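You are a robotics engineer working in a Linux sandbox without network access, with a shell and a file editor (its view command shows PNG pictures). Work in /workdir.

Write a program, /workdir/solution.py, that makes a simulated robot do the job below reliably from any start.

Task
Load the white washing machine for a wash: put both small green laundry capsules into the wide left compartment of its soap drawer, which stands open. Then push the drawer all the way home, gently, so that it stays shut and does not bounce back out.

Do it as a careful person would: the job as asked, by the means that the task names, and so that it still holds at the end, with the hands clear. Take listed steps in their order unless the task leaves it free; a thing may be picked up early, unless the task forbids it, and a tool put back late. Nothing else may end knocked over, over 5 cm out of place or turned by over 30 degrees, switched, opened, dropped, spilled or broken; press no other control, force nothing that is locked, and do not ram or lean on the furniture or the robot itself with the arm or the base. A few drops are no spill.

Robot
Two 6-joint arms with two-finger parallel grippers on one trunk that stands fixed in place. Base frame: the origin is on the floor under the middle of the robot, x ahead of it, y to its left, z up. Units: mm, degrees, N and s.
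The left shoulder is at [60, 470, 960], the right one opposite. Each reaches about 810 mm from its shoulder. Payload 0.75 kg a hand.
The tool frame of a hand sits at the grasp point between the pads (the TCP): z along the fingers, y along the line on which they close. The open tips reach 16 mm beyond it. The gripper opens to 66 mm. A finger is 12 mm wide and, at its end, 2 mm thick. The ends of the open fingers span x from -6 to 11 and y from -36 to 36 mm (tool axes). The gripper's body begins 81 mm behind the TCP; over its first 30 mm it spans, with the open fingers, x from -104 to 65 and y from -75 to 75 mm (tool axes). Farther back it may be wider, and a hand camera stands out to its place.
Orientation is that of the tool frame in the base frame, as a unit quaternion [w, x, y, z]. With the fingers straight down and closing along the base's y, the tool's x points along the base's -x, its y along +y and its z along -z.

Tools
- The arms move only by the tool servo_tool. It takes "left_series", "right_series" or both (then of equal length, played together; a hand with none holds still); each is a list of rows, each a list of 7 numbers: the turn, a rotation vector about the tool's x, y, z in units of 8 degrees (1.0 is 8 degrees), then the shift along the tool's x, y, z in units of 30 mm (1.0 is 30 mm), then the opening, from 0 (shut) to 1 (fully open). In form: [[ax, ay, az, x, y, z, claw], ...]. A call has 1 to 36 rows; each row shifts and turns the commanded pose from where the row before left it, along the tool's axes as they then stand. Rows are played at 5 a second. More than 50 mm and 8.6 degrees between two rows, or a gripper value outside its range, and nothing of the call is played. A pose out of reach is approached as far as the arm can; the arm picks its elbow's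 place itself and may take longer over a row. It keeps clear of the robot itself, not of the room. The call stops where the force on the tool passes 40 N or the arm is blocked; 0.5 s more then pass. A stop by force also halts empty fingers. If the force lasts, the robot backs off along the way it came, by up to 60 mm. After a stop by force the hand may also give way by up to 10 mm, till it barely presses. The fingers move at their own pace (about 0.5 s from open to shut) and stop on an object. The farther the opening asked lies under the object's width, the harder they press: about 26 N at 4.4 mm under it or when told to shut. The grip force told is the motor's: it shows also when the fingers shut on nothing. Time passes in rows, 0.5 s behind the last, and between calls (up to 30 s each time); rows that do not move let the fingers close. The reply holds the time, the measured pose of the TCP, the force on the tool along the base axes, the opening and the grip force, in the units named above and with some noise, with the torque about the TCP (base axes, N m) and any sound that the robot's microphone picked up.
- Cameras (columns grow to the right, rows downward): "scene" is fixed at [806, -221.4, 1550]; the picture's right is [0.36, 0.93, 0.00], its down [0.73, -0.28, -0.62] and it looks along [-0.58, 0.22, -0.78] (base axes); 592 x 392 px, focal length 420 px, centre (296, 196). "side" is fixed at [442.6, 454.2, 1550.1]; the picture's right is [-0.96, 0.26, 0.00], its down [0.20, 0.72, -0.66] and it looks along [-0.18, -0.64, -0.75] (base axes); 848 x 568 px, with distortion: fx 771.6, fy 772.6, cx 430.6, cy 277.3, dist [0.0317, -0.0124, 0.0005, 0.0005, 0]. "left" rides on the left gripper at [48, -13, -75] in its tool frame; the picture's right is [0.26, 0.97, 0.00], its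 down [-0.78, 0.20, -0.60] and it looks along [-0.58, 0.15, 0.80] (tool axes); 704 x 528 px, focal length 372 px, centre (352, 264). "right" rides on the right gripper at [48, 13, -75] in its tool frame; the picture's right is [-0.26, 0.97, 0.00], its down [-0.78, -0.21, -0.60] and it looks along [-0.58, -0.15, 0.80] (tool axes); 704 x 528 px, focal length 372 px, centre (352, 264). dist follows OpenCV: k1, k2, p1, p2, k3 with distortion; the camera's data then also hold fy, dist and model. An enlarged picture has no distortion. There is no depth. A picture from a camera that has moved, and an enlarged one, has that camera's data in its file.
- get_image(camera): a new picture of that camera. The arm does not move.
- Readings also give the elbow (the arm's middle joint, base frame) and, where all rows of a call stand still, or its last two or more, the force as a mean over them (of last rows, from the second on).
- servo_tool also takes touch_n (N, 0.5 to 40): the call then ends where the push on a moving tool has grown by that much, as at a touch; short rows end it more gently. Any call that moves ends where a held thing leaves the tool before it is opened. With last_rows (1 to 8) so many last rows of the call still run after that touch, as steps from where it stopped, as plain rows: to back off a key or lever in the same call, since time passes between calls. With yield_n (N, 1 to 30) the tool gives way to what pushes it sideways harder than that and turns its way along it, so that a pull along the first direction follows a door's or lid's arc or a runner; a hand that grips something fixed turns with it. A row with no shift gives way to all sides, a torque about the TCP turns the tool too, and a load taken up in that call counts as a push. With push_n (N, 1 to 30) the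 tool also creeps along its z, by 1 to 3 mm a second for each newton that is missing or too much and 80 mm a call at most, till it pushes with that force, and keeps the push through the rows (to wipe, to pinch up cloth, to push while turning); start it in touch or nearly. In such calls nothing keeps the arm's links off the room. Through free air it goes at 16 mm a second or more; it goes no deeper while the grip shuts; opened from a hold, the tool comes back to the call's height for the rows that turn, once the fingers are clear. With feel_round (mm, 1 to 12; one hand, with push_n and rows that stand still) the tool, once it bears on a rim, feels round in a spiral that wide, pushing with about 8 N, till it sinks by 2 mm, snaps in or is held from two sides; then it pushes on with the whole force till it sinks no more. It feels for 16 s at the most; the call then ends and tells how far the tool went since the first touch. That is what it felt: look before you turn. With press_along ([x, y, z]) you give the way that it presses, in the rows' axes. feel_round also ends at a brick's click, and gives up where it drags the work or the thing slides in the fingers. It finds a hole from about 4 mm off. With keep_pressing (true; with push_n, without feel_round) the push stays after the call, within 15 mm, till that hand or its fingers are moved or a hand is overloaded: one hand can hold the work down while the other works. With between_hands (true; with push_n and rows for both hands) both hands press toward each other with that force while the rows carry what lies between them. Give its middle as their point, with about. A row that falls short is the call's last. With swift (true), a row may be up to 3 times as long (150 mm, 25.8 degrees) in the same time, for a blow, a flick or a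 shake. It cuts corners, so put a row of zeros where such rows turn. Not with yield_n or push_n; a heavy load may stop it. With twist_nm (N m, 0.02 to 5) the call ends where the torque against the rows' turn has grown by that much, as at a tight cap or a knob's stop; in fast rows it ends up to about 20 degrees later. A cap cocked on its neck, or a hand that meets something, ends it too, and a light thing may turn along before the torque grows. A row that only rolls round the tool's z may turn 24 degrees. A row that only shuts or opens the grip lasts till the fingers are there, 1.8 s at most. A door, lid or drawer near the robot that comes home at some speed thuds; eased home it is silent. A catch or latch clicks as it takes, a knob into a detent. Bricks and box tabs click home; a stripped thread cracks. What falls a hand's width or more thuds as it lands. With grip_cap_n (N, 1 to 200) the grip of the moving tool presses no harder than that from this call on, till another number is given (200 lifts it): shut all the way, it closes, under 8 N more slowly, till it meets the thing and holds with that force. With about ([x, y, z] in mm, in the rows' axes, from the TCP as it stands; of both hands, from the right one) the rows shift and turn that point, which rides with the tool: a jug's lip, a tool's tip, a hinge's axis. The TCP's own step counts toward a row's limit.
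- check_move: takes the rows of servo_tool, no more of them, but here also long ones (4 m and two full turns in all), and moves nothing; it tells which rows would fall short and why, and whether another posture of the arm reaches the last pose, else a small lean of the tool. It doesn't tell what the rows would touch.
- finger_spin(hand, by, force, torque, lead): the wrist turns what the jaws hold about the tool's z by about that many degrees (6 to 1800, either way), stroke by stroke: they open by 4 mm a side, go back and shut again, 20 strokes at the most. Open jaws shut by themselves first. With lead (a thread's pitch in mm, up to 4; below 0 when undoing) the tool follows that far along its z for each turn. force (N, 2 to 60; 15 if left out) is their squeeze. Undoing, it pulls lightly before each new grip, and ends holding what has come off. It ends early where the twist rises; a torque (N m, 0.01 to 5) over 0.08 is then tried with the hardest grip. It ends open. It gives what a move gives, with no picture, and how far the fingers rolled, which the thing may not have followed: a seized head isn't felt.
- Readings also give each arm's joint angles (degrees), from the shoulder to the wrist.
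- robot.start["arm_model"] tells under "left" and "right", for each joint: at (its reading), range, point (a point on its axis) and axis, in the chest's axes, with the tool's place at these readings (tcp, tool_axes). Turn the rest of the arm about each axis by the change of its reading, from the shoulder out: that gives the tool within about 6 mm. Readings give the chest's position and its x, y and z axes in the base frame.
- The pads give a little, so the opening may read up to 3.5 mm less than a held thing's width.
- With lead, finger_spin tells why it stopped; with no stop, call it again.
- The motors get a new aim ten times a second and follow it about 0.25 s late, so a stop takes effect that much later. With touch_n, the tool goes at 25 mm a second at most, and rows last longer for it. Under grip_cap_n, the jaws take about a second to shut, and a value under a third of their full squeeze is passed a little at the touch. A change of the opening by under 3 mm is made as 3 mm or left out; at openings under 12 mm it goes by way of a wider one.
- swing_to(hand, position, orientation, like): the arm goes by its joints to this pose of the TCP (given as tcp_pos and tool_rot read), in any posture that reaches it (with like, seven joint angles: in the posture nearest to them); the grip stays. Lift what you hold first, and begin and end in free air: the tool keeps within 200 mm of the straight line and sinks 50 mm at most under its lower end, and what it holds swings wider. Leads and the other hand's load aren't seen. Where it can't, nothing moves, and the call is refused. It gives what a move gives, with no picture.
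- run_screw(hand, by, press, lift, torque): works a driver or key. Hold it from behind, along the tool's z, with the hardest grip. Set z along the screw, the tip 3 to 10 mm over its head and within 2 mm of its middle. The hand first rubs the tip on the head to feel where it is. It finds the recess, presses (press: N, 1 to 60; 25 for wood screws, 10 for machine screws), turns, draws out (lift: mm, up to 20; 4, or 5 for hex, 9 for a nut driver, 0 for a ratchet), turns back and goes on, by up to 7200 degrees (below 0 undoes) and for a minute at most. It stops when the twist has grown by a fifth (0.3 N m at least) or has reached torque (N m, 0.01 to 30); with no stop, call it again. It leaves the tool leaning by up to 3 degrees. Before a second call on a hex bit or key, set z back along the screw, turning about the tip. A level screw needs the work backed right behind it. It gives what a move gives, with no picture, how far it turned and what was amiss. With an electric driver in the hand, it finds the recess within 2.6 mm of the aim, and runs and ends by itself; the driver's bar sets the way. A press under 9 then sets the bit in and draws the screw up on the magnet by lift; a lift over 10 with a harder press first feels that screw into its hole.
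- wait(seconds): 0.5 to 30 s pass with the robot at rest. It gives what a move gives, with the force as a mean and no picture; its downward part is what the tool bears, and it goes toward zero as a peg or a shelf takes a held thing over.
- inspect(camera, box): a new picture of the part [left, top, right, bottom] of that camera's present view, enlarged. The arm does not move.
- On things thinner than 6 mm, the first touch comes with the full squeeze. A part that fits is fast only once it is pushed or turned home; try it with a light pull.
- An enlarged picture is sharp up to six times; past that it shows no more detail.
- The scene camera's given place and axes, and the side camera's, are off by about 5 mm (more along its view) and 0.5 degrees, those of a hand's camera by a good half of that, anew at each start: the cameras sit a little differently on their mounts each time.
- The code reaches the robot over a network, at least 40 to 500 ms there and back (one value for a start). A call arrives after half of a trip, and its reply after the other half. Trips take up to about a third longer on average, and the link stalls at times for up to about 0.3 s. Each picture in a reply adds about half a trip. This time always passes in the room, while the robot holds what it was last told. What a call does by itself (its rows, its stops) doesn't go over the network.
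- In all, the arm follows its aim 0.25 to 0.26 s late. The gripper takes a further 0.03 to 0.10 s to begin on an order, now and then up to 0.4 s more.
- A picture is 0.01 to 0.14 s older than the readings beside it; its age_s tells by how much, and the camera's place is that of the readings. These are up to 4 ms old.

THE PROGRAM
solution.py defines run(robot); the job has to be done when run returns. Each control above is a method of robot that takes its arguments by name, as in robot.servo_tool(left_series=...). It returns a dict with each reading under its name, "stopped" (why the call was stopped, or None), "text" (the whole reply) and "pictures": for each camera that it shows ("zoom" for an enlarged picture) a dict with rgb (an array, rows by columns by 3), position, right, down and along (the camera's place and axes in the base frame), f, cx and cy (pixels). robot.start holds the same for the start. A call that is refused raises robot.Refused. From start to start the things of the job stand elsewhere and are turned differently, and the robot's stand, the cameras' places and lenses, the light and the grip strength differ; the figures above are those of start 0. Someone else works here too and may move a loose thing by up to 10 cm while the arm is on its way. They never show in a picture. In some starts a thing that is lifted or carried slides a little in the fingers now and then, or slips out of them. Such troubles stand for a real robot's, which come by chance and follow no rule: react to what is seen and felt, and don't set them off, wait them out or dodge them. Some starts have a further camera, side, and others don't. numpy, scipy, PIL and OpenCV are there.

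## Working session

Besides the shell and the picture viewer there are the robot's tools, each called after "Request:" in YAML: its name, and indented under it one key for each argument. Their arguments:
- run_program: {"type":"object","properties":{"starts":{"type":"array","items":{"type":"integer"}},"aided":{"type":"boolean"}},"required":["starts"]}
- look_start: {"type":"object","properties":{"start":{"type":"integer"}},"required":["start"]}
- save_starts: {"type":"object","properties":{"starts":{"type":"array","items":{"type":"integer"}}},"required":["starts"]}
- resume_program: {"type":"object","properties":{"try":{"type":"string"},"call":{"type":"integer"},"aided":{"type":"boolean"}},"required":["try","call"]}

Start 0 reads:
time_s: 0.0
left_tcp_pos: [338.2, 105.4, 1018.3]
left_tool_rot: [-0.004, 0.001, 1.0, 0.005]
left_wrist_force: [0.0, 0.3, 0.0]
left_wrist_torque: [-0.03, -0.03, -0.04]
left_grip_width: 66.0
left_gripper_force: 0.1
left_joint angles: [52.7, 20.6, 0.0, 69.7, 0.0, 90.5, 52.5]
left_elbow: [157.8, 342.0, 1220.0]
right_tcp_pos: [387.5, -235.2, 1019.7]
right_tool_rot: [-0.004, -0.002, 1.0, -0.003]
right_wrist_force: [0.3, 0.6, 0.6]
right_wrist_torque: [-0.06, 0.06, -0.01]
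right_grip_width: 66.0
right_gripper_force: 0.0
right_joint angles: [35.6, 9.2, 0.0, 86.1, 0.0, 85.4, 35.4]
right_elbow: [146.9, -407.9, 1246.9]
chest position: [0.0, -0.1, 960.1]
chest axes: [[1.0, -0.0002, 0.0], [0.0002, 1.0, 0.0], [0.0, 0.0, 1.0]]
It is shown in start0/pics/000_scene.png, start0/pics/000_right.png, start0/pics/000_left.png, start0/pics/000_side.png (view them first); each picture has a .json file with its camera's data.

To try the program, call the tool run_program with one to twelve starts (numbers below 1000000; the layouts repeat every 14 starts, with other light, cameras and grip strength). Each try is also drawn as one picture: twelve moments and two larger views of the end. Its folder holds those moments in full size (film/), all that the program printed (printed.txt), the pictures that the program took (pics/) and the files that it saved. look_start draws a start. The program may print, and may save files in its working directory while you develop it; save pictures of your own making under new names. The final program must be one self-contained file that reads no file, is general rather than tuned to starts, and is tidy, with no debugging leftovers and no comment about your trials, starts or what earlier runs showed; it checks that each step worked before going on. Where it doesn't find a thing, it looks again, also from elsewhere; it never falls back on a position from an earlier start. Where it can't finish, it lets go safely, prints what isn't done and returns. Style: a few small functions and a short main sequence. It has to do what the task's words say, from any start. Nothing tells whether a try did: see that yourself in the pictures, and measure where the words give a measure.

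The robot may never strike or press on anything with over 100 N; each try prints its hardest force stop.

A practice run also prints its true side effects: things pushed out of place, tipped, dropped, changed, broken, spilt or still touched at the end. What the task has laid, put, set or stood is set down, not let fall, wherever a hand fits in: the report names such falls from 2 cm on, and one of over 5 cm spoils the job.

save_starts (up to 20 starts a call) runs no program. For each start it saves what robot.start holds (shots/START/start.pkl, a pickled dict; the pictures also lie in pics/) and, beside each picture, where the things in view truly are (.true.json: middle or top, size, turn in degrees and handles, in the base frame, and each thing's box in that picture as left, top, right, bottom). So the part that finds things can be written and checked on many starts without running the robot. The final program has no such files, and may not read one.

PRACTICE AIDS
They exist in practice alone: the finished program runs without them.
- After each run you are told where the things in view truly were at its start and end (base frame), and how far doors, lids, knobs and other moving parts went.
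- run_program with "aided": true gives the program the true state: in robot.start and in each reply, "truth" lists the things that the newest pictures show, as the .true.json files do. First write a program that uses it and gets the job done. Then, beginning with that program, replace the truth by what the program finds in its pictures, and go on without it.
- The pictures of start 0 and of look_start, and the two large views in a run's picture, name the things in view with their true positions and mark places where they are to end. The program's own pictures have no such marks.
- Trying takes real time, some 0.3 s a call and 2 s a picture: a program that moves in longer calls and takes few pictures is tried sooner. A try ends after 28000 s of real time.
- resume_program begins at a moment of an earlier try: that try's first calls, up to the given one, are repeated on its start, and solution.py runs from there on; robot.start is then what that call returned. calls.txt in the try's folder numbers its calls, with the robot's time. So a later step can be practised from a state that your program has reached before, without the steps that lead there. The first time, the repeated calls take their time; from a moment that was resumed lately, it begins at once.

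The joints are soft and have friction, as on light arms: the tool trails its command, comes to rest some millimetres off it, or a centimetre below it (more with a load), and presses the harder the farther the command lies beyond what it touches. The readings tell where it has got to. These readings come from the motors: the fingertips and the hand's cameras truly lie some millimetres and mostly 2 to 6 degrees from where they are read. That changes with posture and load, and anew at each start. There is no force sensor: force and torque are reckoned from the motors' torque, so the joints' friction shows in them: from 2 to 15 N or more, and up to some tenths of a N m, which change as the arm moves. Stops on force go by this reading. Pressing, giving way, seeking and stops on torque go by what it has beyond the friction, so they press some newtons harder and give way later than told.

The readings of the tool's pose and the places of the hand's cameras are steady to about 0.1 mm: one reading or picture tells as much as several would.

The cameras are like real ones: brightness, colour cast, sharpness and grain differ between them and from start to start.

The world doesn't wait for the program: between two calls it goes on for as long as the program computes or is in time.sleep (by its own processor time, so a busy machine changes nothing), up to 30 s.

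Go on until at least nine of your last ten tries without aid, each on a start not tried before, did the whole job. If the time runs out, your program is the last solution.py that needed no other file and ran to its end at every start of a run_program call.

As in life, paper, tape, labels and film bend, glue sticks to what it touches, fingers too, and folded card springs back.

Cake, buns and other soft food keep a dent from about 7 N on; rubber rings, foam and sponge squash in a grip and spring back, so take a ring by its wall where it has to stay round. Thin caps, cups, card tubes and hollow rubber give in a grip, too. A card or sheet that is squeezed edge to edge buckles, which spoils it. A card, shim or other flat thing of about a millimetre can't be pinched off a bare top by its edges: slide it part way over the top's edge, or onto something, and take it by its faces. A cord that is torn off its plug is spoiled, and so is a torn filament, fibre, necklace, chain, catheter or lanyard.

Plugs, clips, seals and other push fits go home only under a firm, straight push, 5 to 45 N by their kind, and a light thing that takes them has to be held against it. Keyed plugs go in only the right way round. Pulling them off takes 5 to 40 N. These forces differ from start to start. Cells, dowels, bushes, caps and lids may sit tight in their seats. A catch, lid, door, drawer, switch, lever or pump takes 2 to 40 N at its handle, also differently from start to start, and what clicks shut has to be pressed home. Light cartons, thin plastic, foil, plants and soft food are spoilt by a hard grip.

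```bash
cd /workdir; ls -laR . | head -50; for f in start0/pics/*.json; do echo $f; cat $f; echo; done; nproc; python3 -c "import cv2, scipy, numpy; print(cv2.__version__, scipy.__version__, numpy.__version__)"; python3 --version
```

```text
.:
total 16
drwxr-xr-x  4 agent agent 4096 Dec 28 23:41 .
drwxr-xr-x 22 root  root  4096 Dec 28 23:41 ..
drwxr-xr-x  2 agent agent 4096 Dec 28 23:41 pics
drwxr-xr-x  3 agent agent 4096 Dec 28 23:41 start0

./pics:
total 8
drwxr-xr-x 2 agent agent 4096 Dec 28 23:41 .
drwxr-xr-x 4 agent agent 4096 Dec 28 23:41 ..

./start0:
total 12
drwxr-xr-x 3 agent agent 4096 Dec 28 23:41 .
drwxr-xr-x 4 agent agent 4096 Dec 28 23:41 ..
drwxr-xr-x 2 agent agent 4096 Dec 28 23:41 pics

./start0/pics:
total 1892
drwxr-xr-x 2 agent agent   4096 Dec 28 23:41 .
drwxr-xr-x 3 agent agent   4096 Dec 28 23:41 ..
-rw-r--r-- 1 agent agent    195 Jan  1  1970 000_left.json
-rw-r--r-- 1 agent agent 482342 Jan  1  1970 000_left.png
-rw-r--r-- 1 agent agent    197 Jan  1  1970 000_right.json
-rw-r--r-- 1 agent agent 461019 Jan  1  1970 000_right.png
-rw-r--r-- 1 agent agent    196 Jan  1  1970 000_scene.json
-rw-r--r-- 1 agent agent 363571 Jan  1  1970 000_scene.png
-rw-r--r-- 1 agent agent    274 Jan  1  1970 000_side.json
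-rw-r--r-- 1 agent agent 600478 Jan  1  1970 000_side.png
start0/pics/000_left.json
{"position": [290.7, 92.5, 1092.4], "right": [-0.2533, 0.9674, 0.0114], "down": [0.7815, 0.1976, 0.5919], "along": [0.5704, 0.1588, -0.8059], "f": 371.7, "cx": 352.0, "cy": 264.0, "age_s": 0.031}
start0/pics/000_right.json
{"position": [339.5, -223.8, 1095.2], "right": [0.254, 0.9672, -0.0098], "down": [0.7818, -0.1993, 0.5909], "along": [0.5696, -0.1577, -0.8067], "f": 371.7, "cx": 352.0, "cy": 264.0, "age_s": 0.02}
start0/pics/000_scene.json
{"position": [806.0, -221.4, 1550.0], "right": [0.3551, 0.9348, 0.0], "down": [0.7309, -0.2776, -0.6235], "along": [-0.5829, 0.2214, -0.7818], "f": 420.1, "cx": 296.0, "cy": 196.0, "age_s": 0.045}
start0/pics/000_side.json
{"position": [442.6, 454.2, 1550.1], "right": [-0.9645, 0.2641, 0.0], "down": [0.1974, 0.7208, -0.6645], "along": [-0.1755, -0.6409, -0.7473], "f": 771.6, "cx": 430.6, "cy": 277.3, "fy": 772.6, "dist": [0.0317, -0.0124, 0.0005, 0.0005, 0], "model": "radial", "age_s": 0.025}
2
4.12.0 1.16.1 2.3.5
Python 3.13.15
```

View /workdir/start0/pics/000_scene.png

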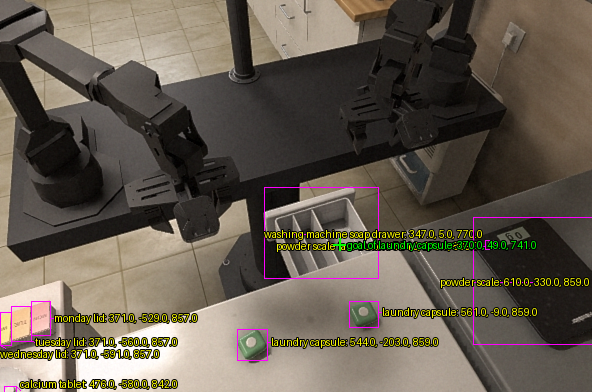

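View /workdir/start0/pics/000_side.png

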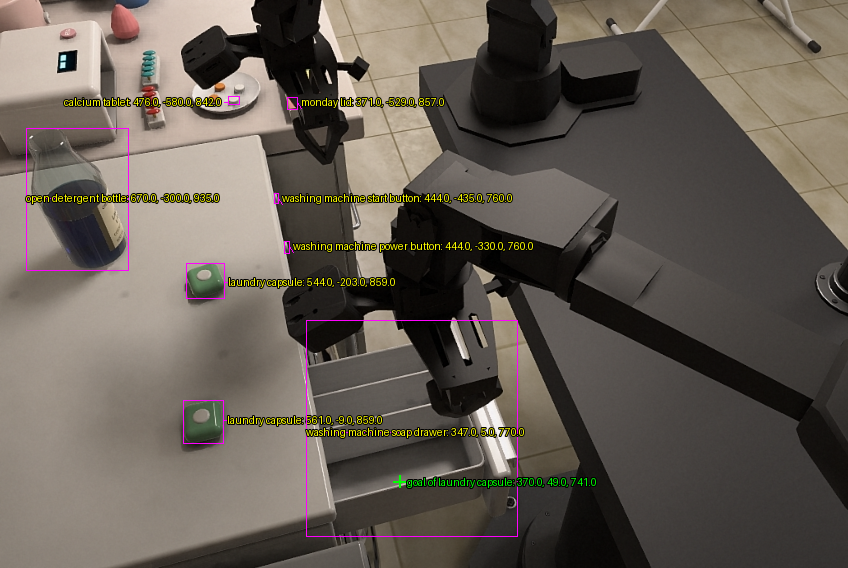

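View /workdir/start0/pics/000_left.png

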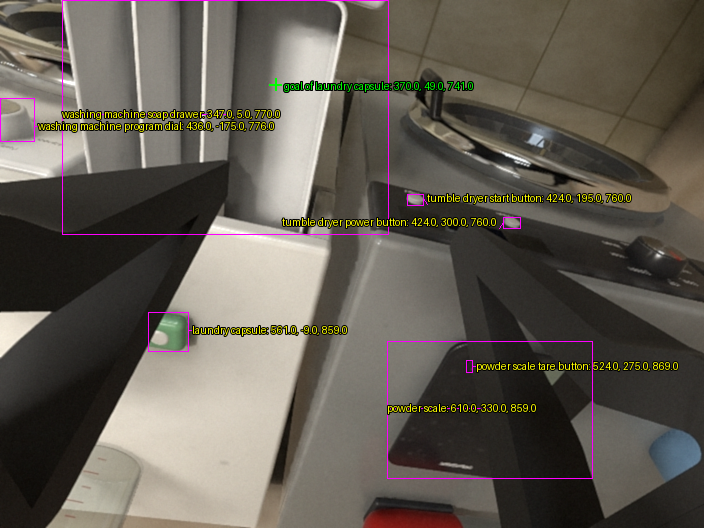

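View /workdir/start0/pics/000_right.png

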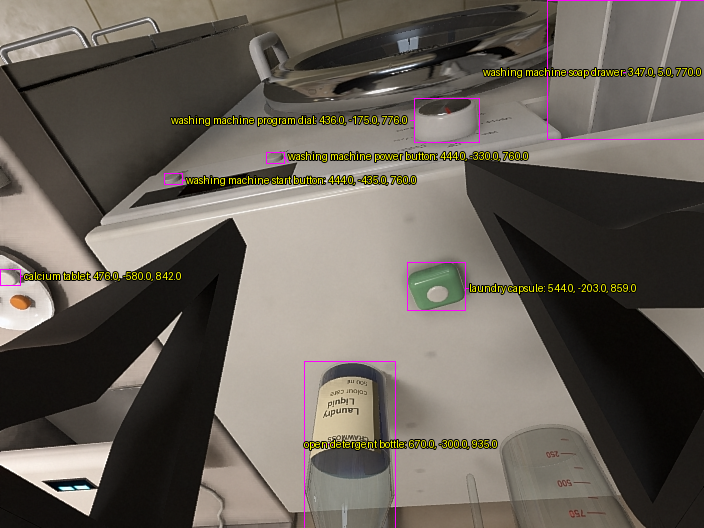

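Request:
save_starts:
  starts: [0,1,2,3,4,5,6,7,8,9,10,11,12,13,14,15,16,17,18,19]

```text
shots/0: start.pkl, pics/000_scene.true.json, pics/000_right.true.json, pics/000_left.true.json, pics/000_side.true.json
shots/1: start.pkl, pics/000_scene.true.json, pics/000_right.true.json, pics/000_left.true.json, pics/000_side.true.json
shots/2: start.pkl, pics/000_scene.true.json, pics/000_right.true.json, pics/000_left.true.json, pics/000_side.true.json
shots/3: start.pkl, pics/000_scene.true.json, pics/000_right.true.json, pics/000_left.true.json, pics/000_side.true.json
shots/4: start.pkl, pics/000_scene.true.json, pics/000_right.true.json, pics/000_left.true.json, pics/000_side.true.json
shots/5: start.pkl, pics/000_scene.true.json, pics/000_right.true.json, pics/000_left.true.json, pics/000_side.true.json
shots/6: start.pkl, pics/000_scene.true.json, pics/000_right.true.json, pics/000_left.true.json, pics/000_side.true.json
shots/7: start.pkl, pics/000_scene.true.json, pics/000_right.true.json, pics/000_left.true.json, pics/000_side.true.json
shots/8: start.pkl, pics/000_scene.true.json, pics/000_right.true.json, pics/000_left.true.json, pics/000_side.true.json
shots/9: start.pkl, pics/000_scene.true.json, pics/000_right.true.json, pics/000_left.true.json, pics/000_side.true.json
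shots/10: start.pkl, pics/000_scene.true.json, pics/000_right.true.json, pics/000_left.true.json, pics/000_side.true.json
shots/11: start.pkl, pics/000_scene.true.json, pics/000_right.true.json, pics/000_left.true.json, pics/000_side.true.json
shots/12: start.pkl, pics/000_scene.true.json, pics/000_right.true.json, pics/000_left.true.json, pics/000_side.true.json
shots/13: start.pkl, pics/000_scene.true.json, pics/000_right.true.json, pics/000_left.true.json, pics/000_side.true.json
shots/14: start.pkl, pics/000_scene.true.json, pics/000_right.true.json, pics/000_left.true.json, pics/000_side.true.json
shots/15: start.pkl, pics/000_scene.true.json, pics/000_right.true.json, pics/000_left.true.json, pics/000_side.true.json
shots/16: start.pkl, pics/000_scene.true.json, pics/000_right.true.json, pics/000_left.true.json, pics/000_side.true.json
shots/17: start.pkl, pics/000_scene.true.json, pics/000_right.true.json, pics/000_left.true.json, pics/000_side.true.json
shots/18: start.pkl, pics/000_scene.true.json, pics/000_right.true.json, pics/000_left.true.json, pics/000_side.true.json
shots/19: start.pkl, pics/000_scene.true.json, pics/000_right.true.json, pics/000_left.true.json, pics/000_side.true.json
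```

```bash
cd /workdir; ls shots/0 shots/0/pics; cat shots/0/pics/000_scene.true.json; echo; python3 -c "
import pickle, pprint
s=pickle.load(open('shots/0/start.pkl','rb'))
for k,v in s.items():
    if k=='pictures':
        for c,p in v.items():
            print(c,{kk:(vv if kk!='rgb' else vv.shape) for kk,vv in p.items()})
    else:
        print(k); pprint.pprint(v,width=200)
"
```

```text
shots/0:
pics
start.pkl

shots/0/pics:
000_left.json
000_left.png
000_left.true.json
000_right.json
000_right.png
000_right.true.json
000_scene.json
000_scene.png
000_scene.true.json
000_side.json
000_side.png
000_side.true.json
{"time_s": 0.0, "things": [{"name": "laundry capsule", "centre": [561.0, -9.0, 859.0], "size": [42.0, 38.0, 18.0], "yaw": 90.0, "tilt": 0, "foot_top_z": [850.0, 868.0], "box": [349, 301, 378, 327]}, {"name": "washing machine soap drawer inside", "top": [370.0, 49.0, 741.0], "size": [80.0, 150.0], "yaw": -90.0}, {"name": "laundry capsule", "centre": [544.0, -203.0, 859.0], "size": [42.0, 38.0, 18.0], "yaw": 101.0, "tilt": 0, "foot_top_z": [850.0, 868.0], "box": [237, 329, 267, 360]}, {"name": "washing machine soap drawer", "centre": [347.0, 5.0, 770.0], "handles": [[242.0, 10.0, 751.0]], "moves": "slides", "axis": [-1.0, 0.0, 0.0], "now": 180.0, "shut_open": [0.0, 200.0], "box": [264, 187, 378, 278]}, {"name": "washing machine program dial", "centre": [436.0, -175.0, 776.0], "handles": [[434.0, -175.0, 776.0]], "moves": "turns", "axis": [1.0, 0.0, 0.0], "pivot": [446.0, -175.0, 776.0], "now": 0.0, "shut_open": [0.0, 315.0]}, {"name": "washing machine power button", "centre": [444.0, -330.0, 760.0], "handles": [[442.0, -330.0, 760.0]], "moves": "slides", "axis": [1.0, 0.0, 0.0], "now": -0.0, "shut_open": [0.0, 2.0]}, {"name": "tumble dryer start button",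 "centre": [424.0, 195.0, 760.0], "handles": [[422.0, 195.0, 760.0]], "moves": "slides", "axis": [1.0, 0.0, 0.0], "now": -0.0, "shut_open": [0.0, 2.0]}, {"name": "powder scale tare button", "centre": [524.0, 275.0, 869.0], "handles": [[524.0, 275.0, 871.0]], "moves": "slides", "axis": [0.0, 0.0, -1.0], "now": -0.0, "shut_open": [0.0, 2.0], "box": [485, 240, 495, 249]}, {"name": "open detergent bottle", "centre": [670.0, -300.0, 935.0], "size": [76.0, 72.0, 170.0], "yaw": -90.0, "tilt": 0, "foot_top_z": [850.0, 1020.0]}, {"name": "washing machine start button", "centre": [444.0, -435.0, 760.0], "handles": [[442.0, -435.0, 760.0]], "moves": "slides", "axis": [1.0, 0.0, 0.0], "now": -0.0, "shut_open": [0.0, 2.0]}, {"name": "monday lid", "centre": [371.0, -529.0, 857.0], "handles": [[347.0, -529.0, 857.0]], "moves": "turns", "axis": [0.0, 1.0, 0.0], "pivot": [398.0, -529.0, 857.0], "now": -0.0, "shut_open": [0.0, 100.0], "box": [31, 301, 50, 335]}, {"name": "tumble dryer power button", "centre": [424.0, 300.0, 760.0], "handles": [[422.0, 300.0, 760.0]], "moves": "slides", "axis": [1.0, 0.0, 0.0], "now": -0.0, "shut_open": [0.0, 2.0]}, {"name": "tuesday lid", "centre": [371.0, -560.0, 857.0], "handles": [[347.0, -560.0, 857.0]], "moves": "turns", "axis": [0.0, 1.0, 0.0], "pivot": [398.0, -560.0, 857.0], "now": -0.0, "shut_open": [0.0, 100.0], "box": [11, 306, 31, 341]}, {"name": "powder scale", "centre": [610.0, 330.0, 859.0], "size": [170.0, 220.0, 18.0], "yaw": -90.0, "tilt": 0, "foot_top_z": [850.0, 868.0], "box": [473, 217, 592, 344]}, {"name": "wednesday lid", "centre": [371.0, -591.0, 857.0], "handles": [[347.0, -591.0, 857.0]], "moves": "turns", "axis": [0.0, 1.0, 0.0], "pivot": [398.0, -591.0, 857.0], "now": -0.0, "shut_open": [0.0, 100.0], "box": [0, 312, 11, 345]},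 {"name": "calcium tablet", "centre": [476.0, -580.0, 842.0], "size": [16.0, 16.0, 6.0], "yaw": -90.0, "tilt": 0, "foot_top_z": [839.0, 845.0], "box": [4, 386, 16, 392]}]}
stopped
None
text
('time_s: 0.0\n'
 'left_tcp_pos: [338.2, 105.4, 1018.3]\n'
 'left_tool_rot: [-0.004, 0.001, 1.0, 0.005]\n'
 'left_wrist_force: [0.0, 0.3, 0.0]\n'
 'left_wrist_torque: [-0.03, -0.03, -0.04]\n'
 'left_grip_width: 66.0\n'
 'left_gripper_force: 0.1\n'
 'left_joint angles: [52.7, 20.6, 0.0, 69.7, 0.0, 90.5, 52.5]\n'
 'left_elbow: [157.8, 342.0, 1220.0]\n'
 'right_tcp_pos: [387.5, -235.2, 1019.7]\n'
 'right_tool_rot: [-0.004, -0.002, 1.0, -0.003]\n'
 'right_wrist_force: [0.3, 0.6, 0.6]\n'
 'right_wrist_torque: [-0.06, 0.06, -0.01]\n'
 'right_grip_width: 66.0\n'
 'right_gripper_force: 0.0\n'
 'right_joint angles: [35.6, 9.2, 0.0, 86.1, 0.0, 85.4, 35.4]\n'
 'right_elbow: [146.9, -407.9, 1246.9]\n'
 'chest position: [0.0, -0.1, 960.1]\n'
 'chest axes: [[1.0, -0.0002, 0.0], [0.0002, 1.0, 0.0], [0.0, 0.0, 1.0]]')
time_s
0.0
left_tcp_pos
[338.2, 105.4, 1018.3]
left_tool_rot
[-0.004, 0.001, 1.0, 0.005]
left_wrist_force
[0.0, 0.3, 0.0]
left_wrist_torque
[-0.03, -0.03, -0.04]
left_grip_width
66.0
left_gripper_force
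0.1
left_joint angles
[52.7, 20.6, 0.0, 69.7, 0.0, 90.5, 52.5]
left_elbow
[157.8, 342.0, 1220.0]
right_tcp_pos
[387.5, -235.2, 1019.7]
right_tool_rot
[-0.004, -0.002, 1.0, -0.003]
right_wrist_force
[0.3, 0.6, 0.6]
right_wrist_torque
[-0.06, 0.06, -0.01]
right_grip_width
66.0
right_gripper_force
0.0
right_joint angles
[35.6, 9.2, 0.0, 86.1, 0.0, 85.4, 35.4]
right_elbow
[146.9, -407.9, 1246.9]
chest position
[0.0, -0.1, 960.1]
chest axes
[[1.0, -0.0002, 0.0], [0.0002, 1.0, 0.0], [0.0, 0.0, 1.0]]
scene {'position': array([ 806. , -221.4, 1550. ]), 'right': array([0.3551, 0.9348, 0.    ]), 'down': array([ 0.7309, -0.2776, -0.6235]), 'along': array([-0.5829,  0.2214, -0.7818]), 'f': 420.1, 'cx': 296.0, 'cy': 196.0, 'age_s': 0.045, 'rgb': (392, 592, 3)}
right {'position': array([ 339.5, -223.8, 1095.2]), 'right': array([ 0.254 ,  0.9672, -0.0098]), 'down': array([ 0.7818, -0.1993,  0.5909]), 'along': array([ 0.5696, -0.1577, -0.8067]), 'f': 371.7, 'cx': 352.0, 'cy': 264.0, 'age_s': 0.02, 'rgb': (528, 704, 3)}
left {'position': array([ 290.7,   92.5, 1092.4]), 'right': array([-0.2533,  0.9674,  0.0114]), 'down': array([0.7815, 0.1976, 0.5919]), 'along': array([ 0.5704,  0.1588, -0.8059]), 'f': 371.7, 'cx': 352.0, 'cy': 264.0, 'age_s': 0.031, 'rgb': (528, 704, 3)}
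side {'position': array([ 442.6,  454.2, 1550.1]), 'right': array([-0.9645,  0.2641,  0.    ]), 'down': array([ 0.1974,  0.7208, -0.6645]), 'along': array([-0.1755, -0.6409, -0.7473]), 'f': 771.6, 'cx': 430.6, 'cy': 277.3, 'fy': 772.6, 'dist': array([ 0.0317, -0.0124,  0.0005,  0.0005,  0.    ]), 'model': 'radial', 'age_s': 0.025, 'rgb': (568, 848, 3)}
arm_model
{'left': {'at': [52.66, 20.63, 0.0, 69.72, 0.0, 90.46, 52.5],
          'axis': [[0.0, 0.0, -1.0], [0.7951, 0.6065, 0.0], [0.0, 0.0, 0.0], [0.7951, 0.6065, 0.0], [-0.6065, 0.795, 0.0062], [0.7951, 0.6065, 0.0], [0.0086, -0.0114, 0.9999]],
          'point': [[60.0, 470.0, -48.0], [60.0, 470.0, 0.0], [60.0, 470.0, 0.0], [157.9, 341.6, 259.8], [279.2, 182.6, 258.5], [339.9, 103.1, 257.9], [339.0, 104.3, 153.2]],
          'range': [[-175.0, 175.0], [-104.0, 70.0], [0.0, 0.0], [2.0, 178.0], [-175.0, 175.0], [-105.0, 126.0], [-175.0, 175.0]],
          'slides': [False, False, False, False, False, False, False],
          'tcp': [338.2, 105.4, 58.2],
          'tool_axes': [[-1.0, 0.002, 0.0079], [0.0021, 0.9999, 0.0113], [-0.0078, 0.0114, -0.9999]]},
 'right': {'at': [35.64, 9.16, 0.0, 86.07, 0.04, 85.44, 35.42],
           'axis': [[0.0, 0.0, 1.0], [-0.5827, 0.8127, 0.0], [0.0, 0.0, 0.0], [-0.5827, 0.8127, 0.0], [0.8093, 0.5802, -0.0911], [-0.5826, 0.8128, 0.0007], [-0.0098, -0.0062, -0.9999]],
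           'point': [[60.0, -470.0, -48.1], [60.0, -470.0, 0.0], [60.0, -470.0, 0.0], [146.6, -407.9, 286.7], [308.5, -291.9, 268.5], [389.4, -233.8, 259.4], [388.4, -234.5, 154.6]],
           'range': [[-175.0, 175.0], [-104.0, 70.0], [0.0, 0.0], [2.0, 178.0], [-175.0, 175.0], [-105.0, 126.0], [-175.0, 175.0]],
           'slides': [False, False, False, False, False, False, False],
           'tcp': [387.5, -235.1, 59.6],
           'tool_axes': [[-1.0, -0.003, 0.0091], [-0.003, 1.0, -0.0061], [-0.009, -0.0062, -0.9999]]}}
```

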